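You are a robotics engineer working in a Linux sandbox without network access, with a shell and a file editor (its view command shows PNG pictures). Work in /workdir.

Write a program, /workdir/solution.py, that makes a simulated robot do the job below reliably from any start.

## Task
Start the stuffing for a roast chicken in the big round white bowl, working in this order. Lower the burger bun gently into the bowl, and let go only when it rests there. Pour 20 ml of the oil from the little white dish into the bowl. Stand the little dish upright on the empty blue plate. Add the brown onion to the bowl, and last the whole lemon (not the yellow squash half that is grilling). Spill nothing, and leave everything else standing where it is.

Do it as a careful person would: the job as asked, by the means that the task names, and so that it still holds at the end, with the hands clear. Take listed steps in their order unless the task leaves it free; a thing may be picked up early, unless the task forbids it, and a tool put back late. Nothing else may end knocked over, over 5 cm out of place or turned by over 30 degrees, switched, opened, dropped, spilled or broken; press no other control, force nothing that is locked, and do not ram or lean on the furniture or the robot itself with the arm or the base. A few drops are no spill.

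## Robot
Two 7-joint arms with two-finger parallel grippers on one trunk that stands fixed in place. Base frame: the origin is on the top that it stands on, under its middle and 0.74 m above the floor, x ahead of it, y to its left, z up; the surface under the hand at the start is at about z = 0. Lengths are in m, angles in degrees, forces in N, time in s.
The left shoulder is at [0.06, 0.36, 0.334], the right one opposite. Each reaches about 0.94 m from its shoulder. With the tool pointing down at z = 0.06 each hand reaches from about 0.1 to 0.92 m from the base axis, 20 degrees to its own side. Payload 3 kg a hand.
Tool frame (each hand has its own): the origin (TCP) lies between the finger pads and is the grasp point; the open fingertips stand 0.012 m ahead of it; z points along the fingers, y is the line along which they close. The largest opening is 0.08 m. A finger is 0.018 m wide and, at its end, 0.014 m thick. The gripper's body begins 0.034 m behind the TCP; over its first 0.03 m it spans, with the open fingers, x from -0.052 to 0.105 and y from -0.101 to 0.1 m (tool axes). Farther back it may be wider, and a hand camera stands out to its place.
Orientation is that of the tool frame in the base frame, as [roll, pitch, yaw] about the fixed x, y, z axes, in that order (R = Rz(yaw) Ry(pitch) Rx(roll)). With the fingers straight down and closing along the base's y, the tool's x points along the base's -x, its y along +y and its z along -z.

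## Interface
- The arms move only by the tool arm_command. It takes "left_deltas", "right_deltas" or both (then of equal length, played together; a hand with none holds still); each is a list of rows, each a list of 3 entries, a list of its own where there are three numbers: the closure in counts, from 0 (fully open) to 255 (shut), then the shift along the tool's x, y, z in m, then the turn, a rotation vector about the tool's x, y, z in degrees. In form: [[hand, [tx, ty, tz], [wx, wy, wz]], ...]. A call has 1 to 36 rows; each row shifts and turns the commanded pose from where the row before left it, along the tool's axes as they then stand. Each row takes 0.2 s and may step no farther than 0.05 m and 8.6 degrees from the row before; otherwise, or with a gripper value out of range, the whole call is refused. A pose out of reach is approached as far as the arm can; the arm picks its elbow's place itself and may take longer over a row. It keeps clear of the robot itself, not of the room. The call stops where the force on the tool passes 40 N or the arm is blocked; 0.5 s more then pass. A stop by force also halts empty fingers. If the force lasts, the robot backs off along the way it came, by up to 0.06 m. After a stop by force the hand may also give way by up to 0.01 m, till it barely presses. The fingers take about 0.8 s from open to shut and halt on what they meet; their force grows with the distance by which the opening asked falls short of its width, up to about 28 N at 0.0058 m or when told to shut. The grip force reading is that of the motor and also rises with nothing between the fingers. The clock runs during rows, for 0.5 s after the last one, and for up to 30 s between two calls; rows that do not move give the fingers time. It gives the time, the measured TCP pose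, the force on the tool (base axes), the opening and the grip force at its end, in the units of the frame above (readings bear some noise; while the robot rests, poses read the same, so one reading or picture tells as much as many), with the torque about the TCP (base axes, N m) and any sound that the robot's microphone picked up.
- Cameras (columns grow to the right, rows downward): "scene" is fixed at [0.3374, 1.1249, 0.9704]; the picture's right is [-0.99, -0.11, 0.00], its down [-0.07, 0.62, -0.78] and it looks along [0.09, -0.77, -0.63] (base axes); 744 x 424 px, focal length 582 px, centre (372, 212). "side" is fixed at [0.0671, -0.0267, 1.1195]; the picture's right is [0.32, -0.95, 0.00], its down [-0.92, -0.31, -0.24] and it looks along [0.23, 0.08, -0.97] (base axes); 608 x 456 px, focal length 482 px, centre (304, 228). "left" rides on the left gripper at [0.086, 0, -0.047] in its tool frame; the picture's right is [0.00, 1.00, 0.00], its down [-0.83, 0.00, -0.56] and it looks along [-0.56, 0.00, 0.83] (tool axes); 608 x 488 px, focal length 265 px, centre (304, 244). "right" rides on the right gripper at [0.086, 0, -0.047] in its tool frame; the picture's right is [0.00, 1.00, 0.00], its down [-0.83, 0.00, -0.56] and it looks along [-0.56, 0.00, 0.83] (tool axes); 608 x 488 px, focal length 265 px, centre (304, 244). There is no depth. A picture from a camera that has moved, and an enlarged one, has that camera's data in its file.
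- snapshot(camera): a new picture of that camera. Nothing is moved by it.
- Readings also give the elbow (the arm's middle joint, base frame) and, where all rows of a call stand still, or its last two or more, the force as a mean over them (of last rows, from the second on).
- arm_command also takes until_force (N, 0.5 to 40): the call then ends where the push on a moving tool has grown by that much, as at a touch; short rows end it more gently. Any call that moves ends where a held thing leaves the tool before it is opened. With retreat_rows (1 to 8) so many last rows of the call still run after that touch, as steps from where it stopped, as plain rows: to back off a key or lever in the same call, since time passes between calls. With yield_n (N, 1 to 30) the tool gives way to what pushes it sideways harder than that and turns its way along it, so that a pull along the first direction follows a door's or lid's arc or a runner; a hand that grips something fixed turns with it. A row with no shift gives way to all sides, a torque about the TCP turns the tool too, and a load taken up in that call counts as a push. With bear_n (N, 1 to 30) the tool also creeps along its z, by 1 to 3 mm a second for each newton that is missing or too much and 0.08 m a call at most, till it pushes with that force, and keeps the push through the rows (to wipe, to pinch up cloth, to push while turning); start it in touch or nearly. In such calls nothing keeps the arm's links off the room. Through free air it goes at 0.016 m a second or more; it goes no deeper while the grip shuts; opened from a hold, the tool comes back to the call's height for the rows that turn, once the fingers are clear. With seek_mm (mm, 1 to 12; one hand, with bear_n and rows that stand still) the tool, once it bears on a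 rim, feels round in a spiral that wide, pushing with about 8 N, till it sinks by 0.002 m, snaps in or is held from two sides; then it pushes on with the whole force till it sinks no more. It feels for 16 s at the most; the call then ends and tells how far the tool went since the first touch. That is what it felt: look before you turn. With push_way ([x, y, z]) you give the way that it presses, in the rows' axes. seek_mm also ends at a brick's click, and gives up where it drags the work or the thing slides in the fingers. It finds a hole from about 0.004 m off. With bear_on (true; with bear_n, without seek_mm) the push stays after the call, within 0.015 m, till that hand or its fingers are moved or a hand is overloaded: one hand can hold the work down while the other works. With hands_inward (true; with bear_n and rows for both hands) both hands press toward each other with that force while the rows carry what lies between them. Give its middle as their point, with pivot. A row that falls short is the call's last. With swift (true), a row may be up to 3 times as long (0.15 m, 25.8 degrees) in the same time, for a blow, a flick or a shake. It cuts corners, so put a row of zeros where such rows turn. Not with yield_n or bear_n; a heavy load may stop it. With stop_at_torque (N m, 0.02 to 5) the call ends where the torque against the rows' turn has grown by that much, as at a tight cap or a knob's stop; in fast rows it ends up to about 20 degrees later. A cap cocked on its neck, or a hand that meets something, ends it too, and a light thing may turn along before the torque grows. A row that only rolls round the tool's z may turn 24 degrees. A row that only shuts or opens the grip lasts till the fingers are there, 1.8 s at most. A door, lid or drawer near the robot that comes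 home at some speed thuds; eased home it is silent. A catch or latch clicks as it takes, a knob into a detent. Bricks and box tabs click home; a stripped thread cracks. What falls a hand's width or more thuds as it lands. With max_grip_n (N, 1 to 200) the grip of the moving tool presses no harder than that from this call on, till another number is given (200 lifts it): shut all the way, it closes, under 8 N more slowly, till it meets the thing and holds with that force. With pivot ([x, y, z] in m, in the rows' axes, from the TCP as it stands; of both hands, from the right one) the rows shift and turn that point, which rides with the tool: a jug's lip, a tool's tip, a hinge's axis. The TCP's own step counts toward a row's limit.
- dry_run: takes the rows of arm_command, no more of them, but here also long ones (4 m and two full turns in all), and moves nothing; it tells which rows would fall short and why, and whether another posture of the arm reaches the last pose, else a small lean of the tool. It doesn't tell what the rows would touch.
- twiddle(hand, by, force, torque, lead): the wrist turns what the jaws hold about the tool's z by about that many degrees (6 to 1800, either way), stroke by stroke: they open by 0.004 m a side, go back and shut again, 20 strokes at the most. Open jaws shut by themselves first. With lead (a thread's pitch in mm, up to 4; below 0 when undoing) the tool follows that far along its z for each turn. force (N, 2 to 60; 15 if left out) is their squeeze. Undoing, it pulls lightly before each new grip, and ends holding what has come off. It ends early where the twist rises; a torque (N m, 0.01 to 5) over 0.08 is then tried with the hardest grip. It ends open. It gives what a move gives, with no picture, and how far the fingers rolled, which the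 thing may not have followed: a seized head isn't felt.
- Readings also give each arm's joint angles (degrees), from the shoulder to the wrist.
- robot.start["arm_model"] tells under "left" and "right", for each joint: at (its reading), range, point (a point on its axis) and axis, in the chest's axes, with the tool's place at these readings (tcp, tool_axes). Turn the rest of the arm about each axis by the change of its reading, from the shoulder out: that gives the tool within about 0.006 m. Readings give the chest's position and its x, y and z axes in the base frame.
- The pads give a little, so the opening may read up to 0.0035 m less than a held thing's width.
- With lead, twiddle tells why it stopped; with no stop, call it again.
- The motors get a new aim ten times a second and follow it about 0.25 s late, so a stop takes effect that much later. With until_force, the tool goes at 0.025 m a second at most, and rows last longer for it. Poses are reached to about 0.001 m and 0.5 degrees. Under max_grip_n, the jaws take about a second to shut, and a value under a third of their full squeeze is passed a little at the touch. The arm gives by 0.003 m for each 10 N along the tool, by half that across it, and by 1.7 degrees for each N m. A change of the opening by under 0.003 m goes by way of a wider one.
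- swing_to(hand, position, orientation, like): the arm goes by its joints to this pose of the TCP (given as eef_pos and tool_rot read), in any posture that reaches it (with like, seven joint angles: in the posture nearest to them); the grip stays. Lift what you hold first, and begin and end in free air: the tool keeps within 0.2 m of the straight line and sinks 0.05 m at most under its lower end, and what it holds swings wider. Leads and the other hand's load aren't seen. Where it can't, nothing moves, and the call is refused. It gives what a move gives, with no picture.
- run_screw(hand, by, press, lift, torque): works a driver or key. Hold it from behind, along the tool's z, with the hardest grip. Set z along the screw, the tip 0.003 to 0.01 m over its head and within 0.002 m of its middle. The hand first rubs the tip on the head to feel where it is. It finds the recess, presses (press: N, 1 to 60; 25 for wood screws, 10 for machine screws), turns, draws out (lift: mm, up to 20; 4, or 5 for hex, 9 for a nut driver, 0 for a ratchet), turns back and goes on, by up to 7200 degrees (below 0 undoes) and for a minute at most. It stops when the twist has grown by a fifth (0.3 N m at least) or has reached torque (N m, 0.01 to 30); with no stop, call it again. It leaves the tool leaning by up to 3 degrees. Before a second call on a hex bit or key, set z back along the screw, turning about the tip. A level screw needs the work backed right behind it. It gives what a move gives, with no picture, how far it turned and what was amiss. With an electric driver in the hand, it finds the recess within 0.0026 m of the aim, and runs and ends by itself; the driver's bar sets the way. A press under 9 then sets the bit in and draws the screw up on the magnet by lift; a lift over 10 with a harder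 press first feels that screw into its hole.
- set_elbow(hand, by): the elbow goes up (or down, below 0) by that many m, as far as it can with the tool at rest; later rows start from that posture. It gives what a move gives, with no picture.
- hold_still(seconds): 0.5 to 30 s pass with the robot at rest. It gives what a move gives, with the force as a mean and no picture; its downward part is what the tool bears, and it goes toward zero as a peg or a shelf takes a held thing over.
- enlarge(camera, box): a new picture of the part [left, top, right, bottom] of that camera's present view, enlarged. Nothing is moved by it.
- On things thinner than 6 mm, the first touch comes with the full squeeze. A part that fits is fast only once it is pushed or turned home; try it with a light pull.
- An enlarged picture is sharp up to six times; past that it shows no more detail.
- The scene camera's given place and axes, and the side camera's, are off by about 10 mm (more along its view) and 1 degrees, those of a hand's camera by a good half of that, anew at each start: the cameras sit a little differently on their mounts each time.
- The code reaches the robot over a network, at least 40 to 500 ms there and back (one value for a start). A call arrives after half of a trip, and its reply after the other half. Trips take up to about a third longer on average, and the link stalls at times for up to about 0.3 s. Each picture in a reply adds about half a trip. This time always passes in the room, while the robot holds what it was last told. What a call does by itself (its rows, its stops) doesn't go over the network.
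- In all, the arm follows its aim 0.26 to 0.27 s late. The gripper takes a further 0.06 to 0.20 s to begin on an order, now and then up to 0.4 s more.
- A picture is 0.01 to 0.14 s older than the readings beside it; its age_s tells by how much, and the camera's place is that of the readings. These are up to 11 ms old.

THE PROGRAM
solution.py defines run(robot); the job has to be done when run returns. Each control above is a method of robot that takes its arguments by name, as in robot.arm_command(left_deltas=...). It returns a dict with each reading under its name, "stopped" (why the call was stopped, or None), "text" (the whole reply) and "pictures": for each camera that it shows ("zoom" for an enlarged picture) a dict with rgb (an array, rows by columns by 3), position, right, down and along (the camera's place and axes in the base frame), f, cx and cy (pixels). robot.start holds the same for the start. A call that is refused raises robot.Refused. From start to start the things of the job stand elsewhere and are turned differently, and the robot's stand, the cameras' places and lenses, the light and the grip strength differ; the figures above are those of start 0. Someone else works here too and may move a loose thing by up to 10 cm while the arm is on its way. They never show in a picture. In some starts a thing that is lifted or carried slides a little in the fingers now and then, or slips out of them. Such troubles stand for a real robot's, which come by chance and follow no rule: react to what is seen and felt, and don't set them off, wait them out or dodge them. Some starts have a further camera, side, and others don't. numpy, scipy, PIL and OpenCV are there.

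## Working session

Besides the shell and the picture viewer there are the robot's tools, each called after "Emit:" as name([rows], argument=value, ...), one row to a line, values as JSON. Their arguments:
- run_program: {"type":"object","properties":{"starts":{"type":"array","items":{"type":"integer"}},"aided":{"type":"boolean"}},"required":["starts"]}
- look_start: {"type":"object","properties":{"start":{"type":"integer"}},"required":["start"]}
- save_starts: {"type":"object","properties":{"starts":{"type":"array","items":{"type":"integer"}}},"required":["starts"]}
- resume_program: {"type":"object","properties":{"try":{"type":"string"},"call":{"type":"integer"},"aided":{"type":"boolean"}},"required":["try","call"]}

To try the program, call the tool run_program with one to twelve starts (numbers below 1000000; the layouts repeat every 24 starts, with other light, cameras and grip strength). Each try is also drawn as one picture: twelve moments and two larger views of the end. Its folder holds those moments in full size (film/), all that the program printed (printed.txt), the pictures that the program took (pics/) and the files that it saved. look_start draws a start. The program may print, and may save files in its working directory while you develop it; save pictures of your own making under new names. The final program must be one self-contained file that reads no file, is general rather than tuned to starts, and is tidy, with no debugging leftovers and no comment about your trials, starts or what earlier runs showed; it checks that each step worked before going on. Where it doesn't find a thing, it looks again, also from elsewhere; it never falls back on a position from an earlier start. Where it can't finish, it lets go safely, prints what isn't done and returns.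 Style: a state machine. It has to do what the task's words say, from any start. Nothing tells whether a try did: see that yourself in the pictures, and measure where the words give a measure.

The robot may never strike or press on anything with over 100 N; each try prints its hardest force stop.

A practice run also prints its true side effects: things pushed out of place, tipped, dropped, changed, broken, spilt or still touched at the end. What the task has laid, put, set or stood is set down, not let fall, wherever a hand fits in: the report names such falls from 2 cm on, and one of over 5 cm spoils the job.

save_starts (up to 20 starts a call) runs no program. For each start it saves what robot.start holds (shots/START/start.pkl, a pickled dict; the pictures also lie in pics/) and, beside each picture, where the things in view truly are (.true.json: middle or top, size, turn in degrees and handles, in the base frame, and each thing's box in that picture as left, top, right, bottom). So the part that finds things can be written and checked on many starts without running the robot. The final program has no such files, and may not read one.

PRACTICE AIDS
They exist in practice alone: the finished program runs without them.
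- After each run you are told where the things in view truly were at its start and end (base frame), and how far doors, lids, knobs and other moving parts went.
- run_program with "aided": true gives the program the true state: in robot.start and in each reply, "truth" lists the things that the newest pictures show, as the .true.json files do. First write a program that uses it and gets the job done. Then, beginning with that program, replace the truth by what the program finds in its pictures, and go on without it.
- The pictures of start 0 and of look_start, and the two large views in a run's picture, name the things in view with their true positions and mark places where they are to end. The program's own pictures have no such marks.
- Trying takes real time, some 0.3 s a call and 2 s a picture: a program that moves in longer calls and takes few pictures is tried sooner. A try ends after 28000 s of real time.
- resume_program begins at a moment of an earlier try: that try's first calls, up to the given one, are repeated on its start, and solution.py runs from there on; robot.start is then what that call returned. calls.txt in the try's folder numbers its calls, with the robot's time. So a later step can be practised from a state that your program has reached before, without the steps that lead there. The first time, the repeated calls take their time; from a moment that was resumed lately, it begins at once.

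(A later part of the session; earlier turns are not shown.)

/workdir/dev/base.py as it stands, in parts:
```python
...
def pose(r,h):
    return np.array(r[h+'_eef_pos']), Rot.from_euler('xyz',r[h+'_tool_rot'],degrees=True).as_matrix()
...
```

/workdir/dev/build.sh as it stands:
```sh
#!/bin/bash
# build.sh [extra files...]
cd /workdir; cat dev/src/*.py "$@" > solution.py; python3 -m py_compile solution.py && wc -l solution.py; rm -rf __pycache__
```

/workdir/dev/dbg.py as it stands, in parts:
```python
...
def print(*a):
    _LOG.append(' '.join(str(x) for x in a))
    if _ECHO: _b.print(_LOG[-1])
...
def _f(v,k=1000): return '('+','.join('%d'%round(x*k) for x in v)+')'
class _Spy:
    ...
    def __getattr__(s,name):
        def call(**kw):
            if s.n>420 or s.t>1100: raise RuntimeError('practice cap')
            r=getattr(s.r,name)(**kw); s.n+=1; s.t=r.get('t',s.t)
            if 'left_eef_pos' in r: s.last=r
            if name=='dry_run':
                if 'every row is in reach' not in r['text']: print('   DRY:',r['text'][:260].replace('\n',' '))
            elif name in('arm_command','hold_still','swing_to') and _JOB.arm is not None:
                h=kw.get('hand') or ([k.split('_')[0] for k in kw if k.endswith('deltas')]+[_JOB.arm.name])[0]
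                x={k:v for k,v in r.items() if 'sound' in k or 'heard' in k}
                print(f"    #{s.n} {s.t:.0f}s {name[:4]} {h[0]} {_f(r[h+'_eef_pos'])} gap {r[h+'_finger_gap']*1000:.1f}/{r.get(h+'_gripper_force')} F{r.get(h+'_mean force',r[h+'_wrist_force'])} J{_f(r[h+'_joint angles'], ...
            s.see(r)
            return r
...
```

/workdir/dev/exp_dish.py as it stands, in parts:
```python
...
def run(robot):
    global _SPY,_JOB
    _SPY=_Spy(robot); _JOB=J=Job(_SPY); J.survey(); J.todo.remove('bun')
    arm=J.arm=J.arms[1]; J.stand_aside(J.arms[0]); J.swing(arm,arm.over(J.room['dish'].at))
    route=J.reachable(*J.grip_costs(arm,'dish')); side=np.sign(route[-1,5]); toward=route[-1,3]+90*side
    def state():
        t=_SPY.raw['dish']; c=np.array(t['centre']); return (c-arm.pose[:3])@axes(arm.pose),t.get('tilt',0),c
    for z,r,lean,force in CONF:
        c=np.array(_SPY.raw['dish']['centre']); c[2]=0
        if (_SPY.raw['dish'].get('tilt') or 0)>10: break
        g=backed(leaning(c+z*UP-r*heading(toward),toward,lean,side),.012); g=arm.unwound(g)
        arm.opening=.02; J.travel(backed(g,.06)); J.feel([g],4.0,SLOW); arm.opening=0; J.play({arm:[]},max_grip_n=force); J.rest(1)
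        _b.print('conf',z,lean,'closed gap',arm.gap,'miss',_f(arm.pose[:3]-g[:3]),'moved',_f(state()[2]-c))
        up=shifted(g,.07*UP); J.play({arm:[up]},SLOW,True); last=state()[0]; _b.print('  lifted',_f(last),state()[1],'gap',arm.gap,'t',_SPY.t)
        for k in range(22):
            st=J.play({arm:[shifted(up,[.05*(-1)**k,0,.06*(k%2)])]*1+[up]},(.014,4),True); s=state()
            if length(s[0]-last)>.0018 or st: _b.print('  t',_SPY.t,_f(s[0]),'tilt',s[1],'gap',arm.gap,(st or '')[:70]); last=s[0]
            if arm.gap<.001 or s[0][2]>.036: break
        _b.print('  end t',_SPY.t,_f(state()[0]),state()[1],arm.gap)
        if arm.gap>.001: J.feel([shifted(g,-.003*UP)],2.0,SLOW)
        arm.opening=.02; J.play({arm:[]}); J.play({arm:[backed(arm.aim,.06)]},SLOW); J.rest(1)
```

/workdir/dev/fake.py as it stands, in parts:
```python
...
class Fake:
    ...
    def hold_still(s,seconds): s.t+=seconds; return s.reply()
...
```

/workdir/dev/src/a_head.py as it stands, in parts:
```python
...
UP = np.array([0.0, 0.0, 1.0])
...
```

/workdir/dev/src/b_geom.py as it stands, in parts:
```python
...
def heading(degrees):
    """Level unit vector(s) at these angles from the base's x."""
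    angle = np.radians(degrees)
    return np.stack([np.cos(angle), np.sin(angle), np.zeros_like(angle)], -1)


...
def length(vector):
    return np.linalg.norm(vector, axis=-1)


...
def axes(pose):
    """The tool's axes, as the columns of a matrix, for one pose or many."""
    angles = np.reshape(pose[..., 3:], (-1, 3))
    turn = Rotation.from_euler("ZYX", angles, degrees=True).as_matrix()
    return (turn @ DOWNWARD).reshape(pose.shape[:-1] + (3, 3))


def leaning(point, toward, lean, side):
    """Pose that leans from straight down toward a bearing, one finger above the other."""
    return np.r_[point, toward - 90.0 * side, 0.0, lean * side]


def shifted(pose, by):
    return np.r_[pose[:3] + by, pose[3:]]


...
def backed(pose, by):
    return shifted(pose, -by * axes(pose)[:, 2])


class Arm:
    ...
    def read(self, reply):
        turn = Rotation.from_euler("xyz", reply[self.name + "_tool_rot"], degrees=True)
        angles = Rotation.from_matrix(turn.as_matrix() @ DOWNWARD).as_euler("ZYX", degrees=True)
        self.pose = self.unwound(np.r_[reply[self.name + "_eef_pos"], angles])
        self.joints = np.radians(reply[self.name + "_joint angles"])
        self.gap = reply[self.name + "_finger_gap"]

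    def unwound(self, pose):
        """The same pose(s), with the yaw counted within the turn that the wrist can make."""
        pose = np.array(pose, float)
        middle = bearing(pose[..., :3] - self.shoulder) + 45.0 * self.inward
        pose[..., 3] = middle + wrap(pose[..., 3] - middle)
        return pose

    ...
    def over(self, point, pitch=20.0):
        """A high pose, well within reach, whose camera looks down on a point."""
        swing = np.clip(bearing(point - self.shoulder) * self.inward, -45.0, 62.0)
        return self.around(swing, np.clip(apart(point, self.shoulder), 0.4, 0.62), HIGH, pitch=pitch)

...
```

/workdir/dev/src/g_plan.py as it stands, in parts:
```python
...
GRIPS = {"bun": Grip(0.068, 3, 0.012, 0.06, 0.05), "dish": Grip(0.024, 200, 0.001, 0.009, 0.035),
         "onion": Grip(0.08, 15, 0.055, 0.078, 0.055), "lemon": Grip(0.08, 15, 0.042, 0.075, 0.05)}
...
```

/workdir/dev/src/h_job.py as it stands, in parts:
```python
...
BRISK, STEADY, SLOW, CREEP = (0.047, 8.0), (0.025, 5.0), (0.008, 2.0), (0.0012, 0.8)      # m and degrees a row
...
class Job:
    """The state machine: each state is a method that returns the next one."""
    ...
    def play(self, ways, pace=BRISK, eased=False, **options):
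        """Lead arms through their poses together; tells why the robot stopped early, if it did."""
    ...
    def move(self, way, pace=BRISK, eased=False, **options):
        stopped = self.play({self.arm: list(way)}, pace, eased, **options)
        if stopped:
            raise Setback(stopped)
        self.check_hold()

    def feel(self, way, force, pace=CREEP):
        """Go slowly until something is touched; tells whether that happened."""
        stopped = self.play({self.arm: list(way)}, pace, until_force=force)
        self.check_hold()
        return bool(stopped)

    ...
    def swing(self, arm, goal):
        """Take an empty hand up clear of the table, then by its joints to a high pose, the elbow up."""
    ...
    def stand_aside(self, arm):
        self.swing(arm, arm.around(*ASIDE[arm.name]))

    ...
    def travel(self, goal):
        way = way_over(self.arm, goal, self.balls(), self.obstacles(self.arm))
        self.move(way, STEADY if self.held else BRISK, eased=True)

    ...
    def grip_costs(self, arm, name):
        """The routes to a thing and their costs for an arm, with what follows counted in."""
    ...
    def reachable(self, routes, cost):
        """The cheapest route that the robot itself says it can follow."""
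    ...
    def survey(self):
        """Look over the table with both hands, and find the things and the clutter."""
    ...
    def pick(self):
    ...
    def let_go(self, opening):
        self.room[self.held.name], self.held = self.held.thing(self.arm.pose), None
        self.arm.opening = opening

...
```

Emit:
run_program(starts=[14,12,7], aided=true)

```text
start 14: the program ran to its end; ended at 232 s after 82 calls; force stops 0; side effects: spilled 12 ml or g; something was spilt; picture: runs/020_start14/film.png
truly, at the start (base frame, m): burger bun middle [0.37, 0.128, 0.138]; white vegetable bowl middle [0.654, -0.231, 0.033], turned -106.0 degrees; white oil dish middle [0.456, -0.256, 0.015], turned 168.0 degrees; blue meat plate middle [0.63, 0.11, 0.013], turned -90.0 degrees; onion middle [0.277, 0.339, 0.039], turned -60.0 degrees; lemon middle [0.419, -0.068, 0.029]; lid middle [0.7, -0.53, 0.282], turned -70.0 degrees; barbecue sauce bottle flip lid middle [0.43, -0.54, 0.2], turned to -0.0 degrees (shut 0.0, open 150.0); yellow squash half middle [0.537, 0.38, 0.209], turned -90.0 degrees; olive oil bottle middle [0.7, -0.53, 0.144], turned -70.0 degrees; pepper mill middle [0.72, -0.45, 0.09], turned -90.0 degrees; salt shaker middle [0.63, -0.44, 0.044], turned -90.0 degrees; barbecue sauce bottle middle [0.43, -0.54, 0.098], turned -10.0 degrees; dial middle [0.55, -0.53, 0.048], turned to 0.0 degrees (shut 0.0, open 355.0); thick chicken breast middle [0.608, 0.485, 0.216]; drink can middle [0.37, 0.13, 0.058], turned -90.0 degrees
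truly, at the end (base frame, m): burger bun middle [0.37, 0.128, 0.138]; white vegetable bowl middle [0.654, -0.231, 0.033], turned -106.0 degrees; white oil dish middle [0.447, -0.247, 0.015], turned 179.0 degrees; blue meat plate middle [0.63, 0.11, 0.013], turned -90.0 degrees; onion middle [0.277, 0.339, 0.039], turned -60.0 degrees; lemon middle [0.419, -0.068, 0.029]; thick chicken breast middle [0.608, 0.485, 0.216]; yellow squash half middle [0.537, 0.38, 0.209], turned -90.0 degrees; cast iron grate middle [0.615, 0.582, 0.193], turned -85.0 degrees; drink can middle [0.37, 0.13, 0.058], turned -90.0 degrees; barbecue sauce bottle middle [0.43, -0.54, 0.098], turned -10.0 degrees; salt shaker middle [0.63, -0.44, 0.044], turned -90.0 degrees; barbecue sauce bottle flip lid middle [0.43, -0.54, 0.2], turned to -0.0 degrees (shut 0.0, open 150.0); dial middle [0.55, -0.53, 0.048], turned to 0.0 degrees (shut 0.0, open 355.0); kitchen timer middle [0.55, -0.53, 0.017], turned -90.0 degrees; gas grill middle [0.615, 0.582, 0.103], turned -85.0 degrees
truly, parts that move: barbecue sauce bottle flip lid turns from 0 (shut) to 150 (open) degrees: -0 at the start, -0 to -0 on the way, -0 at the end; dial turns from 0 (shut) to 355 (open) degrees: 0 at the start, 0 to 0 on the way, 0 at the end
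conf 0.012 18 closed gap 0.0099 miss (1,0,1) moved (1,-1,15)
  lifted (1,-34,23) 4 gap 0.01 t 54.6
  t 77.5 (1,-34,25) tilt 2 gap 0.0041 
  end t 138.8 (0,-35,26) 2 0.0038
conf 0.016 17 closed gap 0.0032 miss (1,0,2) moved (1,0,16)
  lifted (-2,6,79) 0 gap 0.0001 t 160.2
  t 163.7 (0,8,84) tilt 0 gap 0.0001 
  end t 163.7 (0,8,84) 0 0.0001
conf 0.02 16 closed gap 0.0026 miss (0,-1,0) moved (-1,0,15)
  lifted (0,-34,31) 1 gap 0.0025 t 181.7
  t 223.5 (0,-32,38) tilt 5 gap 0.0018 
  end t 223.5 (0,-32,38) 5 0.0018

start 12: the program ran to its end; ended at 318 s after 98 calls; force stops 0; side effects: none; picture: runs/020_start12/film.png
truly, at the start (base frame, m): burger bun middle [0.32, 0.128, 0.138]; white vegetable bowl middle [0.564, -0.176, 0.033], turned -170.0 degrees; white oil dish middle [0.328, -0.335, 0.015], turned -82.0 degrees; blue meat plate middle [0.58, 0.11, 0.013], turned -90.0 degrees; onion middle [0.283, 0.24, 0.039], turned 53.0 degrees; lemon middle [0.294, -0.201, 0.029]; lid middle [0.65, -0.53, 0.282], turned -70.0 degrees; yellow squash half middle [0.487, 0.38, 0.209], turned -90.0 degrees; barbecue sauce bottle flip lid middle [0.38, -0.54, 0.2], turned to -0.0 degrees (shut 0.0, open 150.0); olive oil bottle middle [0.65, -0.53, 0.144], turned -70.0 degrees; pepper mill middle [0.67, -0.45, 0.09], turned -90.0 degrees; salt shaker middle [0.58, -0.44, 0.044], turned -90.0 degrees; thick chicken breast middle [0.558, 0.485, 0.216]; dial middle [0.5, -0.53, 0.048], turned to 0.0 degrees (shut 0.0, open 355.0); barbecue sauce bottle middle [0.38, -0.54, 0.098], turned -10.0 degrees; kitchen timer middle [0.5, -0.53, 0.017], turned -90.0 degrees
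truly, at the end (base frame, m): burger bun middle [0.32, 0.128, 0.138]; white vegetable bowl middle [0.564, -0.176, 0.033], turned -170.0 degrees; white oil dish middle [0.337, -0.335, 0.015], turned -90.0 degrees; blue meat plate middle [0.58, 0.11, 0.013], turned -90.0 degrees; onion middle [0.283, 0.24, 0.039], turned 53.0 degrees; lemon middle [0.294, -0.201, 0.029]; barbecue sauce bottle middle [0.38, -0.54, 0.098], turned -10.0 degrees; salt shaker middle [0.58, -0.44, 0.044], turned -90.0 degrees; dial middle [0.5, -0.53, 0.048], turned to 0.0 degrees (shut 0.0, open 355.0); kitchen timer middle [0.5, -0.53, 0.017], turned -90.0 degrees; thick chicken breast middle [0.558, 0.485, 0.216]; pepper mill middle [0.67, -0.45, 0.09], turned -90.0 degrees; cast iron grate middle [0.565, 0.582, 0.193], turned -85.0 degrees; olive oil bottle middle [0.65, -0.53, 0.144], turned -70.0 degrees; yellow squash half middle [0.487, 0.38, 0.209], turned -90.0 degrees; lid middle [0.65, -0.53, 0.282], turned -70.0 degrees
truly, parts that move: barbecue sauce bottle flip lid turns from 0 (shut) to 150 (open) degrees: -0 at the start, -0 to -0 on the way, -0 at the end; dial turns from 0 (shut) to 355 (open) degrees: 0 at the start, 0 to 0 on the way, 0 at the end
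conf 0.012 18 closed gap 0.0102 miss (0,-1,0) moved (0,-1,15)
  lifted (0,-34,23) 5 gap 0.0097 t 64.7
  end t 153.8 (0,-35,23) 3 0.009
conf 0.016 17 closed gap 0.0042 miss (0,0,2) moved (0,0,16)
  lifted (0,-34,24) 2 gap 0.0042 t 177.3
  t 245.7 (0,-35,29) tilt 1 gap 0.0024 
  end t 266.2 (0,-35,30) 1 0.0024
conf 0.02 16 closed gap 0.0027 miss (0,0,1) moved (1,0,15)
  lifted (0,-34,34) 1 gap 0.002 t 289.3
  t 309.2 (0,-33,38) tilt 4 gap 0.0018 
  end t 309.2 (0,-33,38) 4 0.0018

start 7: the program ran to its end; ended at 357 s after 110 calls; force stops 0; side effects: spilled 7 ml or g; something was spilt; picture: runs/020_start7/film.png
truly, at the start (base frame, m): burger bun middle [0.32, 0.178, 0.138]; white vegetable bowl middle [0.634, -0.153, 0.033], turned 171.0 degrees; white oil dish middle [0.435, -0.361, 0.015], turned -7.0 degrees; blue meat plate middle [0.58, 0.16, 0.013], turned -90.0 degrees; onion middle [0.23, 0.369, 0.039], turned 123.0 degrees; lemon middle [0.417, -0.069, 0.029]; lid middle [0.65, -0.48, 0.282], turned -70.0 degrees; yellow squash half middle [0.487, 0.43, 0.209], turned -90.0 degrees; thick chicken breast middle [0.558, 0.535, 0.216]; pepper mill middle [0.67, -0.4, 0.09], turned -90.0 degrees; olive oil bottle middle [0.65, -0.48, 0.144], turned -70.0 degrees; salt shaker middle [0.58, -0.39, 0.044], turned -90.0 degrees; barbecue sauce bottle flip lid middle [0.38, -0.49, 0.2], turned to -0.0 degrees (shut 0.0, open 150.0); drink can middle [0.32, 0.18, 0.058], turned -90.0 degrees; dial middle [0.5, -0.48, 0.048], turned to 0.0 degrees (shut 0.0, open 355.0); cast iron grate middle [0.565, 0.632, 0.193], turned -85.0 degrees
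truly, at the end (base frame, m): burger bun middle [0.32, 0.178, 0.138]; white vegetable bowl middle [0.634, -0.153, 0.033], turned 171.0 degrees; white oil dish middle [0.392, -0.335, 0.015], turned 0.0 degrees; blue meat plate middle [0.58, 0.16, 0.013], turned -90.0 degrees; onion middle [0.23, 0.369, 0.039], turned 123.0 degrees; lemon middle [0.417, -0.069, 0.029]; barbecue sauce bottle middle [0.38, -0.49, 0.098], turned -10.0 degrees; salt shaker middle [0.58, -0.39, 0.044], turned -90.0 degrees; dial middle [0.5, -0.48, 0.048], turned to 0.0 degrees (shut 0.0, open 355.0); barbecue sauce bottle flip lid middle [0.38, -0.49, 0.2], turned to -0.0 degrees (shut 0.0, open 150.0); kitchen timer middle [0.5, -0.48, 0.017], turned -90.0 degrees; thick chicken breast middle [0.558, 0.535, 0.216]; pepper mill middle [0.67, -0.4, 0.09], turned -90.0 degrees; yellow squash half middle [0.487, 0.43, 0.209], turned -90.0 degrees; chicken strip middle [0.548, 0.658, 0.206]; olive oil bottle middle [0.65, -0.48, 0.144], turned -70.0 degrees
truly, parts that move: barbecue sauce bottle flip lid turns from 0 (shut) to 150 (open) degrees: -0 at the start, -0 to -0 on the way, -0 at the end; dial turns from 0 (shut) to 355 (open) degrees: 0 at the start, 0 to 0 on the way, 0 at the end
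conf 0.012 18 closed gap 0.0101 miss (2,-1,0) moved (0,-1,15)
  lifted (1,-34,22) 5 gap 0.0094 t 63.2
  t 87.1 (1,-34,25) tilt 5 gap 0.0082 
  t 118.9 (1,-34,30) tilt 3 gap 0.0029 
  t 142.8 (0,-32,38) tilt 2 gap 0.002 
  end t 142.8 (0,-32,38) 2 0.002
conf 0.016 17 closed gap 0.0029 miss (2,-1,2) moved (2,-1,16)
  lifted (0,-34,25) 1 gap 0.0025 t 165.0
  t 220.7 (0,-34,34) tilt 1 gap 0.0022 
  t 242.6 (-4,34,129) tilt 0 gap 0.0 stopped in row 9 (right hand): the held thing left the tool; the comma
  end t 242.6 (-4,34,129) 0 0.0
conf 0.02 16 closed gap 0.0037 miss (0,1,0) moved (0,2,15)
  lifted (0,-35,27) 0 gap 0.0037 t 260.5
  t 343.7 (0,-34,31) tilt 1 gap 0.0027 
  end t 348.1 (0,-34,31) 1 0.0027
```

```bash
cd /workdir; sed -i 's/^CONF=.*/CONF=[(.016,.037,17,8),(.016,.037,17,14),(.013,.0355,18,8),(.02,.0385,16,8)]/' dev/exp_dish.py; sed -i "s/_b.print('conf',z,lean,/_b.print('conf',z,force,_SPY.last['right_gripper_force'],/" dev/exp_dish.py; dev/build.sh dev/dbg.py dev/exp_dish.py
```

```text
1259 solution.py
```

Emit:
run_program(starts=[14,12,7], aided=true)

```text
start 14: the program ran to its end; ended at 394 s after 125 calls; force stops 0; side effects: spilled 32 ml or g; something was spilt; picture: runs/021_start14/film.png
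truly, at the start (base frame, m): burger bun middle [0.37, 0.128, 0.138]; white vegetable bowl middle [0.654, -0.231, 0.033], turned -106.0 degrees; white oil dish middle [0.456, -0.256, 0.015], turned 168.0 degrees; blue meat plate middle [0.63, 0.11, 0.013], turned -90.0 degrees; onion middle [0.277, 0.339, 0.039], turned -60.0 degrees; lemon middle [0.419, -0.068, 0.029]; lid middle [0.7, -0.53, 0.282], turned -70.0 degrees; barbecue sauce bottle flip lid middle [0.43, -0.54, 0.2], turned to -0.0 degrees (shut 0.0, open 150.0); yellow squash half middle [0.537, 0.38, 0.209], turned -90.0 degrees; olive oil bottle middle [0.7, -0.53, 0.144], turned -70.0 degrees; pepper mill middle [0.72, -0.45, 0.09], turned -90.0 degrees; salt shaker middle [0.63, -0.44, 0.044], turned -90.0 degrees; barbecue sauce bottle middle [0.43, -0.54, 0.098], turned -10.0 degrees; dial middle [0.55, -0.53, 0.048], turned to 0.0 degrees (shut 0.0, open 355.0); thick chicken breast middle [0.608, 0.485, 0.216]; drink can middle [0.37, 0.13, 0.058], turned -90.0 degrees
truly, at the end (base frame, m): burger bun middle [0.37, 0.128, 0.138]; white vegetable bowl middle [0.654, -0.231, 0.033], turned -106.0 degrees; white oil dish middle [0.454, -0.26, 0.015], turned -171.0 degrees; blue meat plate middle [0.63, 0.11, 0.013], turned -90.0 degrees; onion middle [0.277, 0.339, 0.039], turned -60.0 degrees; lemon middle [0.419, -0.068, 0.029]; thick chicken breast middle [0.608, 0.485, 0.216]; salt shaker middle [0.63, -0.44, 0.044], turned -90.0 degrees; barbecue sauce bottle middle [0.43, -0.54, 0.098], turned -10.0 degrees; yellow squash half middle [0.537, 0.38, 0.209], turned -90.0 degrees; cast iron grate middle [0.615, 0.582, 0.193], turned -85.0 degrees; barbecue sauce bottle flip lid middle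 [0.43, -0.54, 0.2], turned to -0.0 degrees (shut 0.0, open 150.0); dial middle [0.55, -0.53, 0.048], turned to 0.0 degrees (shut 0.0, open 355.0); kitchen timer middle [0.55, -0.53, 0.017], turned -90.0 degrees; drink can middle [0.37, 0.13, 0.058], turned -90.0 degrees; pepper mill middle [0.72, -0.45, 0.09], turned -90.0 degrees
truly, parts that move: barbecue sauce bottle flip lid turns from 0 (shut) to 150 (open) degrees: -0 at the start, -0 to -0 on the way, -0 at the end; dial turns from 0 (shut) to 355 (open) degrees: 0 at the start, 0 to 0 on the way, 0 at the end
conf 0.016 8 8.2 closed gap 0.0046 miss (1,0,1) moved (0,-1,16)
  lifted (0,-35,25) 1 gap 0.0046 t 60.9
  end t 145.3 (1,-34,25) 1 0.0046
conf 0.016 14 16.4 closed gap 0.0046 miss (-1,0,1) moved (-1,0,16)
  lifted (0,-34,25) 1 gap 0.0046 t 168.1
  t 194.4 (0,-34,27) tilt 1 gap 0.0046 
  t 229.3 (1,-34,28) tilt 2 gap 0.0038 
  end t 252.9 (1,-34,29) 3 0.003
conf 0.013 8 8.7 closed gap 0.0094 miss (0,0,0) moved (1,0,15)
  lifted (0,-6,48) 54 gap 0.0163 t 275.3
  end t 278.7 (0,-6,48) 54 0.0163
conf 0.02 8 8.9 closed gap 0.0044 miss (0,0,0) moved (-1,1,15)
  lifted (0,-35,26) 0 gap 0.0044 t 300.2
  end t 384.7 (0,-34,27) 1 0.0044

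start 12: the program ran to its end; ended at 411 s after 123 calls; force stops 0; side effects: none; picture: runs/021_start12/film.png
truly, at the start (base frame, m): burger bun middle [0.32, 0.128, 0.138]; white vegetable bowl middle [0.564, -0.176, 0.033], turned -170.0 degrees; white oil dish middle [0.328, -0.335, 0.015], turned -82.0 degrees; blue meat plate middle [0.58, 0.11, 0.013], turned -90.0 degrees; onion middle [0.283, 0.24, 0.039], turned 53.0 degrees; lemon middle [0.294, -0.201, 0.029]; lid middle [0.65, -0.53, 0.282], turned -70.0 degrees; yellow squash half middle [0.487, 0.38, 0.209], turned -90.0 degrees; barbecue sauce bottle flip lid middle [0.38, -0.54, 0.2], turned to -0.0 degrees (shut 0.0, open 150.0); olive oil bottle middle [0.65, -0.53, 0.144], turned -70.0 degrees; pepper mill middle [0.67, -0.45, 0.09], turned -90.0 degrees; salt shaker middle [0.58, -0.44, 0.044], turned -90.0 degrees; thick chicken breast middle [0.558, 0.485, 0.216]; dial middle [0.5, -0.53, 0.048], turned to 0.0 degrees (shut 0.0, open 355.0); barbecue sauce bottle middle [0.38, -0.54, 0.098], turned -10.0 degrees; kitchen timer middle [0.5, -0.53, 0.017], turned -90.0 degrees
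truly, at the end (base frame, m): burger bun middle [0.32, 0.128, 0.138]; white vegetable bowl middle [0.564, -0.176, 0.033], turned -170.0 degrees; white oil dish middle [0.328, -0.335, 0.015], turned -90.0 degrees; blue meat plate middle [0.58, 0.11, 0.013], turned -90.0 degrees; onion middle [0.283, 0.24, 0.039], turned 53.0 degrees; lemon middle [0.294, -0.201, 0.029]; barbecue sauce bottle middle [0.38, -0.54, 0.098], turned -10.0 degrees; salt shaker middle [0.58, -0.44, 0.044], turned -90.0 degrees; dial middle [0.5, -0.53, 0.048], turned to 0.0 degrees (shut 0.0, open 355.0); kitchen timer middle [0.5, -0.53, 0.017], turned -90.0 degrees; thick chicken breast middle [0.558, 0.485, 0.216]; pepper mill middle [0.67, -0.45, 0.09], turned -90.0 degrees; cast iron grate middle [0.565, 0.582, 0.193], turned -85.0 degrees; yellow squash half middle [0.487, 0.38, 0.209], turned -90.0 degrees; olive oil bottle middle [0.65, -0.53, 0.144], turned -70.0 degrees; lid middle [0.65, -0.53, 0.282], turned -70.0 degrees
truly, parts that move: barbecue sauce bottle flip lid turns from 0 (shut) to 150 (open) degrees: -0 at the start, -0 to -0 on the way, -0 at the end; dial turns from 0 (shut) to 355 (open) degrees: 0 at the start, 0 to 0 on the way, 0 at the end
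conf 0.016 8 7.7 closed gap 0.0046 miss (1,-2,2) moved (1,-2,16)
  lifted (0,-35,24) 1 gap 0.0046 t 68.9
  t 72.6 (0,-34,27) tilt 2 gap 0.0044 
  t 133.7 (-1,-34,29) tilt 2 gap 0.0041 
  end t 157.9 (-1,-34,28) 2 0.0041
conf 0.016 14 12.1 closed gap 0.0036 miss (1,1,1) moved (1,1,16)
  lifted (1,-34,24) 1 gap 0.0036 t 181.7
  end t 270.4 (0,-34,25) 0 0.0034
conf 0.013 8 12.4 closed gap 0.0092 miss (0,-1,0) moved (0,0,15)
  lifted (0,-34,25) 5 gap 0.0089 t 293.9
  t 328.1 (2,-34,96) tilt 0 gap 0.0001 stopped in row 5 (right hand): the held thing left the tool; the comma
  end t 328.1 (2,-34,96) 0 0.0001
conf 0.02 8 9.1 closed gap 0.0033 miss (0,0,1) moved (1,0,15)
  lifted (0,-35,28) 0 gap 0.0033 t 349.0
  t 373.4 (-1,-32,36) tilt 6 gap 0.0031 
  end t 401.2 (0,-31,37) 6 0.0031

start 7: the program ran to its end; ended at 401 s after 122 calls; force stops 0; side effects: none; picture: runs/021_start7/film.png
truly, at the start (base frame, m): burger bun middle [0.32, 0.178, 0.138]; white vegetable bowl middle [0.634, -0.153, 0.033], turned 171.0 degrees; white oil dish middle [0.435, -0.361, 0.015], turned -7.0 degrees; blue meat plate middle [0.58, 0.16, 0.013], turned -90.0 degrees; onion middle [0.23, 0.369, 0.039], turned 123.0 degrees; lemon middle [0.417, -0.069, 0.029]; lid middle [0.65, -0.48, 0.282], turned -70.0 degrees; yellow squash half middle [0.487, 0.43, 0.209], turned -90.0 degrees; thick chicken breast middle [0.558, 0.535, 0.216]; pepper mill middle [0.67, -0.4, 0.09], turned -90.0 degrees; olive oil bottle middle [0.65, -0.48, 0.144], turned -70.0 degrees; salt shaker middle [0.58, -0.39, 0.044], turned -90.0 degrees; barbecue sauce bottle flip lid middle [0.38, -0.49, 0.2], turned to -0.0 degrees (shut 0.0, open 150.0); drink can middle [0.32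, 0.18, 0.058], turned -90.0 degrees; dial middle [0.5, -0.48, 0.048], turned to 0.0 degrees (shut 0.0, open 355.0); cast iron grate middle [0.565, 0.632, 0.193], turned -85.0 degrees
truly, at the end (base frame, m): burger bun middle [0.32, 0.178, 0.138]; white vegetable bowl middle [0.634, -0.153, 0.033], turned 171.0 degrees; white oil dish middle [0.435, -0.362, 0.015], turned 0.0 degrees; blue meat plate middle [0.58, 0.16, 0.013], turned -90.0 degrees; onion middle [0.23, 0.369, 0.039], turned 123.0 degrees; lemon middle [0.417, -0.069, 0.029]; salt shaker middle [0.58, -0.39, 0.044], turned -90.0 degrees; barbecue sauce bottle middle [0.38, -0.49, 0.098], turned -10.0 degrees; dial middle [0.5, -0.48, 0.048], turned to 0.0 degrees (shut 0.0, open 355.0); kitchen timer middle [0.5, -0.48, 0.017], turned -90.0 degrees; barbecue sauce bottle flip lid middle [0.38, -0.49, 0.2], turned to -0.0 degrees (shut 0.0, open 150.0); pepper mill middle [0.67, -0.4, 0.09], turned -90.0 degrees; olive oil bottle middle [0.65, -0.48, 0.144], turned -70.0 degrees; thick chicken breast middle [0.558, 0.535, 0.216]; yellow squash half middle [0.487, 0.43, 0.209], turned -90.0 degrees; chicken strip middle [0.548, 0.658, 0.206]
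truly, parts that move: barbecue sauce bottle flip lid turns from 0 (shut) to 150 (open) degrees: -0 at the start, -0 to -0 on the way, -0 at the end; dial turns from 0 (shut) to 355 (open) degrees: 0 at the start, 0 to 0 on the way, 0 at the end
conf 0.016 8 8.5 closed gap 0.0049 miss (-1,0,1) moved (-2,1,16)
  lifted (1,-35,24) 2 gap 0.0045 t 65.8
  t 73.8 (1,-35,27) tilt 2 gap 0.0042 
  end t 153.3 (0,-35,27) 2 0.0042
conf 0.016 14 13.3 closed gap 0.004 miss (1,0,1) moved (0,1,16)
  lifted (0,-35,25) 1 gap 0.004 t 176.9
  t 196.3 (1,-34,27) tilt 2 gap 0.0032 
  t 200.7 (0,-34,30) tilt 0 gap 0.0027 
  t 208.8 (0,-33,34) tilt 1 gap 0.0028 
  t 216.8 (1,-31,40) tilt 8 gap 0.0028 
  end t 216.8 (1,-31,40) 8 0.0028
conf 0.013 8 14.0 closed gap 0.0081 miss (0,-1,1) moved (0,-2,15)
  lifted (0,-35,25) 2 gap 0.008 t 239.9
  t 319.5 (0,-34,28) tilt 2 gap 0.0028 
  end t 327.4 (0,-34,29) 2 0.0028
conf 0.02 8 9.0 closed gap 0.0032 miss (-1,0,1) moved (-1,1,15)
  lifted (0,-34,28) 0 gap 0.0034 t 351.6
  t 391.5 (0,-28,41) tilt 13 gap 0.0033 
  end t 391.5 (0,-28,41) 13 0.0033
```

```bash
cd /workdir; cat > dev/exp_dish2.py <<'E'

def run(robot):
    global _SPY,_JOB
    _SPY=_Spy(robot); _JOB=J=Job(_SPY); J.survey(); J.todo=['lemon']
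    J.pick(); arm=J.arm
    def state(n):
        t=_SPY.raw[n]; c=np.array(t['centre']); return (c-arm.pose[:3])@axes(arm.pose),t.get('tilt',0),c
    def carry(n,count,still=False):
        up=arm.aim.copy(); last=state(n)[0]; _b.print(n,'still' if still else 'moving','from t',_SPY.t,_f(last),arm.gap)
        for k in range(count):
            st=None
            if still: _SPY.hold_still(seconds=3)
            else: st=J.play({arm:[shifted(up,[.05*(-1)**k,0,.06*(k%2)])]*1+[up]},(.014,4),True)
            arm.read(_SPY.last); s=state(n)
            if length(s[0]-last)>.0018 or st: _b.print('  t',_SPY.t,_f(s[0]),'tilt',s[1],'gap',arm.gap,(st or '')[:70]); last=s[0]
            if arm.gap<.001 or s[0][2]>.036: break
        _b.print('  end t',_SPY.t,_f(state(n)[0]),state(n)[1],arm.gap)
    carry('lemon',36)
    J.feel([shifted(arm.aim,-.09*UP)],2.0,SLOW); J.let_go(.08); J.move([]); J.move([backed(arm.aim,.1)]); J.room['lemon'].at[2]=.029
    J.todo=['oil']; GRIPS['dish']=GRIPS['dish']._replace(force=10); J.pick(); arm=J.arm
    carry('dish',50,True); carry('dish',25)
    J.feel([shifted(arm.aim,-.09*UP)],2.0,SLOW); J.let_go(.02); J.move([]); J.move([backed(arm.aim,.1)])
E
dev/build.sh dev/dbg.py dev/exp_dish2.py
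```

```text
1258 solution.py
```

Emit:
run_program(starts=[12,7], aided=true)

```text
start 12: the program ran to its end; ended at 491 s after 145 calls; force stops 0; side effects: none; picture: runs/022_start12/film.png
truly, at the start (base frame, m): burger bun middle [0.32, 0.128, 0.138]; white vegetable bowl middle [0.564, -0.176, 0.033], turned -170.0 degrees; white oil dish middle [0.328, -0.335, 0.015], turned -82.0 degrees; blue meat plate middle [0.58, 0.11, 0.013], turned -90.0 degrees; onion middle [0.283, 0.24, 0.039], turned 53.0 degrees; lemon middle [0.294, -0.201, 0.029]; lid middle [0.65, -0.53, 0.282], turned -70.0 degrees; yellow squash half middle [0.487, 0.38, 0.209], turned -90.0 degrees; barbecue sauce bottle flip lid middle [0.38, -0.54, 0.2], turned to -0.0 degrees (shut 0.0, open 150.0); olive oil bottle middle [0.65, -0.53, 0.144], turned -70.0 degrees; pepper mill middle [0.67, -0.45, 0.09], turned -90.0 degrees; salt shaker middle [0.58, -0.44, 0.044], turned -90.0 degrees; thick chicken breast middle [0.558, 0.485, 0.216]; dial middle [0.5, -0.53, 0.048], turned to 0.0 degrees (shut 0.0, open 355.0); barbecue sauce bottle middle [0.38, -0.54, 0.098], turned -10.0 degrees; kitchen timer middle [0.5, -0.53, 0.017], turned -90.0 degrees
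truly, at the end (base frame, m): burger bun middle [0.32, 0.128, 0.138]; white vegetable bowl middle [0.564, -0.176, 0.033], turned -170.0 degrees; white oil dish middle [0.327, -0.335, 0.015], turned -81.0 degrees; blue meat plate middle [0.58, 0.11, 0.013], turned -90.0 degrees; onion middle [0.283, 0.24, 0.039], turned 53.0 degrees; lemon middle [0.294, -0.201, 0.029]; barbecue sauce bottle middle [0.38, -0.54, 0.098], turned -10.0 degrees; barbecue sauce bottle flip lid middle [0.38, -0.54, 0.2], turned to -0.0 degrees (shut 0.0, open 150.0); salt shaker middle [0.58, -0.44, 0.044], turned -90.0 degrees; dial middle [0.5, -0.53, 0.048], turned to 0.0 degrees (shut 0.0, open 355.0); lid middle [0.65, -0.53, 0.282], turned -70.0 degrees; kitchen timer middle [0.5, -0.53, 0.017], turned -90.0 degrees; pepper mill middle [0.67, -0.45, 0.09], turned -90.0 degrees; olive oil bottle middle [0.65, -0.53, 0.144], turned -70.0 degrees; drink can middle [0.32, 0.13, 0.058], turned -90.0 degrees
truly, parts that move: barbecue sauce bottle flip lid turns from 0 (shut) to 150 (open) degrees: -0 at the start, -0 to -0 on the way, -0 at the end; dial turns from 0 (shut) to 355 (open) degrees: 0 at the start, 0 to 0 on the way, 0 at the end
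lemon moving from t 94.3 (-1,-1,5) 0.0542
  end t 240.1 (-2,-1,5) 0 0.0542
dish still from t 284.5 (0,34,31) 0.0029
  end t 475.7 (0,33,31) 1 0.0029
dish moving from t 475.7 (0,33,31) 0.0029
  t 483.7 (0,32,37) tilt 5 gap 0.0029 
  end t 483.7 (0,32,37) 5 0.0029

start 7: the program ran to its end; ended at 554 s after 165 calls; force stops 0; side effects: none; picture: runs/022_start7/film.png
truly, at the start (base frame, m): burger bun middle [0.32, 0.178, 0.138]; white vegetable bowl middle [0.634, -0.153, 0.033], turned 171.0 degrees; white oil dish middle [0.435, -0.361, 0.015], turned -7.0 degrees; blue meat plate middle [0.58, 0.16, 0.013], turned -90.0 degrees; onion middle [0.23, 0.369, 0.039], turned 123.0 degrees; lemon middle [0.417, -0.069, 0.029]; lid middle [0.65, -0.48, 0.282], turned -70.0 degrees; yellow squash half middle [0.487, 0.43, 0.209], turned -90.0 degrees; thick chicken breast middle [0.558, 0.535, 0.216]; pepper mill middle [0.67, -0.4, 0.09], turned -90.0 degrees; olive oil bottle middle [0.65, -0.48, 0.144], turned -70.0 degrees; salt shaker middle [0.58, -0.39, 0.044], turned -90.0 degrees; barbecue sauce bottle flip lid middle [0.38, -0.49, 0.2], turned to -0.0 degrees (shut 0.0, open 150.0); drink can middle [0.32, 0.18, 0.058], turned -90.0 degrees; dial middle [0.5, -0.48, 0.048], turned to 0.0 degrees (shut 0.0, open 355.0); cast iron grate middle [0.565, 0.632, 0.193], turned -85.0 degrees
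truly, at the end (base frame, m): burger bun middle [0.32, 0.178, 0.138]; white vegetable bowl middle [0.634, -0.153, 0.033], turned 171.0 degrees; white oil dish middle [0.435, -0.361, 0.015], turned 0.0 degrees; blue meat plate middle [0.58, 0.16, 0.013], turned -90.0 degrees; onion middle [0.23, 0.369, 0.039], turned 123.0 degrees; lemon middle [0.416, -0.069, 0.029]; salt shaker middle [0.58, -0.39, 0.044], turned -90.0 degrees; barbecue sauce bottle middle [0.38, -0.49, 0.098], turned -10.0 degrees; dial middle [0.5, -0.48, 0.048], turned to 0.0 degrees (shut 0.0, open 355.0); barbecue sauce bottle flip lid middle [0.38, -0.49, 0.2], turned to -0.0 degrees (shut 0.0, open 150.0); kitchen timer middle [0.5, -0.48, 0.017], turned -90.0 degrees; pepper mill middle [0.67, -0.4, 0.09], turned -90.0 degrees; olive oil bottle middle [0.65, -0.48, 0.144], turned -70.0 degrees; thick chicken breast middle [0.558, 0.535, 0.216]; yellow squash half middle [0.487, 0.43, 0.209], turned -90.0 degrees; lid middle [0.65, -0.48, 0.282], turned -70.0 degrees
truly, parts that move: barbecue sauce bottle flip lid turns from 0 (shut) to 150 (open) degrees: -0 at the start, -0 to -0 on the way, -0 at the end; dial turns from 0 (shut) to 355 (open) degrees: 0 at the start, 0 to 0 on the way, 0 at the end
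lemon moving from t 89.0 (0,0,4) 0.0543
  end t 232.3 (0,1,4) 0 0.0544
dish still from t 276.8 (0,-35,26) 0.0045
  end t 464.5 (0,-35,25) 0 0.0045
dish moving from t 464.5 (0,-35,25) 0.0045
  t 520.2 (1,-35,27) tilt 2 gap 0.0036 
  t 523.7 (0,-34,31) tilt 1 gap 0.0026 
  t 544.0 (0,-32,36) tilt 4 gap 0.0026 
  end t 547.6 (0,-33,37) 4 0.0026
```

```bash
cd /workdir
cat > dev/exp_dish3.py <<'E'

CONF={'A':(.016,.037,17,8,0),'B':(.016,.037,17,5.5,0),'C':(.0175,.0378,16,7,0),'D':(.0148,.0365,18,8,0),'E':(.02,.0385,16,200,0)}
def run(robot):
    global _SPY,_JOB
    _SPY=_Spy(robot); _JOB=J=Job(_SPY); J.survey(); J.todo.remove('bun')
    arm=J.arm=J.arms[1]; J.stand_aside(J.arms[0]); J.swing(arm,arm.over(J.room['dish'].at))
    route=J.reachable(*J.grip_costs(arm,'dish')); side=np.sign(route[-1,5]); toward0=route[-1,3]+90*side
    def state():
        t=_SPY.raw['dish']; c=np.array(t['centre']); return (c-arm.pose[:3])@axes(arm.pose),t.get('tilt',0) or 0,c
    out={k:[] for k in CONF}; home=state()[2]*[1,1,0]; first=True
    for az in (0,-17,9,-8,19,-25):
      for key,(z,r,lean,force,pitch) in CONF.items():
        _SPY.n=0; _SPY.t=0; toward=toward0+az
        c=state()[2]*[1,1,0]
        if state()[1]>10 or length(c-home)>.05: break
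        def pose(c):
            g=leaning(c+z*UP-r*heading(toward),toward,lean,side); return arm.unwound(backed(g,.012))
        g=pose(c); arm.opening=.02
        if first: J.travel(backed(g,.04)); first=False
        else: J.play({arm:[backed(g,.04)]},STEADY)
        J.play({arm:[g]},SLOW,True,until_force=4.0); miss=(arm.pose[:3]-g[:3])[2]
        if force<100: arm.opening=.005; J.play({arm:[]},max_grip_n=force)
        arm.opening=0; J.play({arm:[]},max_grip_n=force); _SPY.hold_still(seconds=1); arm.read(_SPY.last); g0=arm.gap
        up=shifted(pose(home),.02*UP); J.play({arm:[shifted(g,.02*UP),up]},SLOW); a=state(); g1=arm.gap
        for k in range(5):
            if arm.gap<.001: break
            J.play({arm:[shifted(up,[.035,0,.01]),shifted(up,[-.035,0,.0]),up]},(.014,4),True)
        b=state(); out[key].append('%+.0f g%.1f/%.1f z%.0f>%.0f t%d>%d'%(miss*1e3,g0*1e3,arm.gap*1e3,a[0][2]*1e3,b[0][2]*1e3,a[1],b[1]))
        J.play({arm:[shifted(up,-(b[2][2]-.0155)*UP)]},SLOW); arm.opening=.02; J.play({arm:[]}); J.play({arm:[backed(arm.aim,.04)]},SLOW)
    for k,v in out.items(): _b.print(k,' | '.join(v))
E
sed -i 's/if s.n>420 or s.t>1100/if s.n>420 or (s.t>1100 and s.n>150)/' dev/dbg.py
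dev/build.sh dev/dbg.py dev/exp_dish3.py
```

```text
1266 solution.py
```

Emit:
run_program(starts=[3,11], aided=true)

```text
start 3: the program ran to its end; ended at 1019 s after 404 calls; force stops 0; side effects: none; picture: runs/023_start3/film.png
truly, at the start (base frame, m): burger bun middle [0.32, 0.178, 0.138]; white vegetable bowl middle [0.532, -0.129, 0.033], turned 9.0 degrees; white oil dish middle [0.274, -0.183, 0.015], turned 156.0 degrees; blue meat plate middle [0.58, 0.16, 0.013], turned -90.0 degrees; onion middle [0.257, 0.411, 0.039], turned -143.0 degrees; lemon middle [0.197, -0.06, 0.029]; yellow squash half middle [0.487, 0.43, 0.209], turned -90.0 degrees; thick chicken breast middle [0.558, 0.535, 0.216]; pepper mill middle [0.67, -0.4, 0.09], turned -90.0 degrees; short tongs middle [0.818, 0.254, 0.019], turned 175.0 degrees; cast iron grate middle [0.565, 0.632, 0.193], turned -85.0 degrees; olive oil bottle middle [0.65, -0.48, 0.144], turned -70.0 degrees; salt shaker middle [0.58, -0.39, 0.044], turned -90.0 degrees
truly, at the end (base frame, m): burger bun middle [0.32, 0.178, 0.138]; white vegetable bowl middle [0.532, -0.129, 0.033], turned 9.0 degrees; white oil dish middle [0.272, -0.181, 0.015], turned 156.0 degrees; blue meat plate middle [0.58, 0.16, 0.013], turned -90.0 degrees; onion middle [0.257, 0.411, 0.039], turned -143.0 degrees; lemon middle [0.196, -0.06, 0.029]; thick chicken breast middle [0.558, 0.535, 0.216]; yellow squash half middle [0.487, 0.43, 0.209], turned -90.0 degrees; drink can middle [0.32, 0.18, 0.058], turned -90.0 degrees; cast iron grate middle [0.565, 0.632, 0.193], turned -85.0 degrees; barbecue sauce bottle middle [0.38, -0.49, 0.098], turned -10.0 degrees; salt shaker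 middle [0.58, -0.39, 0.044], turned -90.0 degrees; barbecue sauce bottle flip lid middle [0.38, -0.49, 0.2], turned to -0.0 degrees (shut 0.0, open 150.0); dial middle [0.5, -0.48, 0.048], turned to 0.0 degrees (shut 0.0, open 355.0); kitchen timer middle [0.5, -0.48, 0.017], turned -90.0 degrees; gas grill middle [0.565, 0.632, 0.103], turned -85.0 degrees
truly, parts that move: barbecue sauce bottle flip lid turns from 0 (shut) to 150 (open) degrees: -0 at the start, -0 to -0 on the way, -0 at the end; dial turns from 0 (shut) to 355 (open) degrees: 0 at the start, 0 to 0 on the way, 0 at the end
A +0 g3.4/3.4 z25>25 t1>0 | +3 g3.4/3.4 z26>26 t1>2 | +5 g3.9/3.2 z28>35 t1>5 | +0 g7.9/0.0 z25>43 t1>0 | +14 g0.0/0.0 z46>46 t0>0 | +1 g4.5/4.7 z24>25 t1>1
B +0 g8.0/3.5 z30>35 t1>6 | +4 g3.5/3.5 z27>27 t1>0 | +7 g2.7/3.0 z30>30 t0>0 | +0 g5.2/4.5 z25>27 t1>1 | +17 g0.0/0.0 z47>47 t0>0 | +3 g4.7/4.7 z26>25 t1>1
C +0 g3.7/3.7 z25>25 t1>1 | +5 g4.3/4.3 z30>30 t0>1 | +7 g2.9/2.8 z32>33 t1>2 | +0 g4.2/3.3 z25>27 t0>2 | +12 g0.0/0.0 z48>48 t0>0 | +4 g4.6/4.6 z27>28 t1>1
D +0 g3.8/3.3 z25>26 t2>2 | +6 g4.1/4.1 z28>28 t2>2 | +6 g2.9/2.8 z29>30 t1>1 | +3 g3.5/3.1 z25>32 t2>2 | +21 g0.0/0.0 z46>46 t0>0 | +4 g4.3/4.3 z26>25 t2>2
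E +3 g3.6/2.7 z30>33 t2>1 | +5 g3.4/3.4 z33>33 t0>1 | +6 g2.5/0.0 z35>54 t1>0 | +3 g3.1/3.1 z30>30 t1>1 | +10 g0.0/0.0 z51>51 t0>0 | +4 g3.0/3.0 z32>32 t1>1

start 11: the program ran to its end; ended at 450 s after 156 calls; force stops 0; side effects: spilled 13 ml or g; something was spilt; picture: runs/023_start11/film.png
truly, at the start (base frame, m): burger bun middle [0.37, 0.128, 0.138]; white vegetable bowl middle [0.64, -0.264, 0.033], turned -7.0 degrees; white oil dish middle [0.44, -0.239, 0.015], turned -112.0 degrees; blue meat plate middle [0.63, 0.11, 0.013], turned -90.0 degrees; onion middle [0.237, 0.318, 0.039], turned 47.0 degrees; lemon middle [0.301, -0.168, 0.029]; lid middle [0.7, -0.53, 0.282], turned -70.0 degrees; yellow squash half middle [0.537, 0.38, 0.209], turned -90.0 degrees; barbecue sauce bottle flip lid middle [0.43, -0.54, 0.2], turned to -0.0 degrees (shut 0.0, open 150.0); thick chicken breast middle [0.608, 0.485, 0.216]; olive oil bottle middle [0.7, -0.53, 0.144], turned -70.0 degrees; salt shaker middle [0.63, -0.44, 0.044], turned -90.0 degrees; pepper mill middle [0.72, -0.45, 0.09], turned -90.0 degrees; barbecue sauce bottle middle [0.43, -0.54, 0.098], turned -10.0 degrees; dial middle [0.55, -0.53, 0.048], turned to 0.0 degrees (shut 0.0, open 355.0); kitchen timer middle [0.55, -0.53, 0.017], turned -90.0 degrees
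truly, at the end (base frame, m): burger bun middle [0.37, 0.128, 0.138]; white vegetable bowl middle [0.64, -0.264, 0.033], turned -7.0 degrees; white oil dish middle [0.469, -0.308, 0.015], turned -144.0 degrees; blue meat plate middle [0.63, 0.11, 0.013], turned -90.0 degrees; onion middle [0.237, 0.318, 0.039], turned 47.0 degrees; lemon middle [0.301, -0.168, 0.029]; thick chicken breast middle [0.608, 0.485, 0.216]; chicken strip middle [0.598, 0.608, 0.206]; drink can middle [0.37, 0.13, 0.058], turned -90.0 degrees; salt shaker middle [0.63, -0.44, 0.044], turned -90.0 degrees; yellow squash half middle [0.537, 0.38, 0.209], turned -90.0 degrees; cast iron grate middle [0.615, 0.582, 0.193], turned -85.0 degrees; barbecue sauce bottle middle [0.43, -0.54, 0.098], turned -10.0 degrees; flat chicken breast middle [0.616, 0.691, 0.21]; dial middle [0.55, -0.53, 0.048], turned to 0.0 degrees (shut 0.0, open 355.0); barbecue sauce bottle flip lid middle [0.43, -0.54, 0.2], turned to -0.0 degrees (shut 0.0, open 150.0)
truly, parts that move: barbecue sauce bottle flip lid turns from 0 (shut) to 150 (open) degrees: -0 at the start, -0 to -0 on the way, -0 at the end; dial turns from 0 (shut) to 355 (open) degrees: 0 at the start, 0 to 0 on the way, 0 at the end
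A +1 g7.9/0.1 z25>43 t1>0 | +2 g4.6/4.6 z25>25 t1>1
B +1 g4.4/4.4 z25>25 t1>0 | +4 g4.6/4.6 z27>27 t0>1
C +2 g4.4/4.4 z25>26 t0>0 | +5 g4.9/4.8 z30>37 t0>6
D +1 g4.1/3.7 z25>26 t2>1 | +6 g4.5/4.5 z28>28 t2>2
E +2 g2.2/2.1 z29>37 t1>4 | +6 g2.7/0.0 z33>79 t1>0
```

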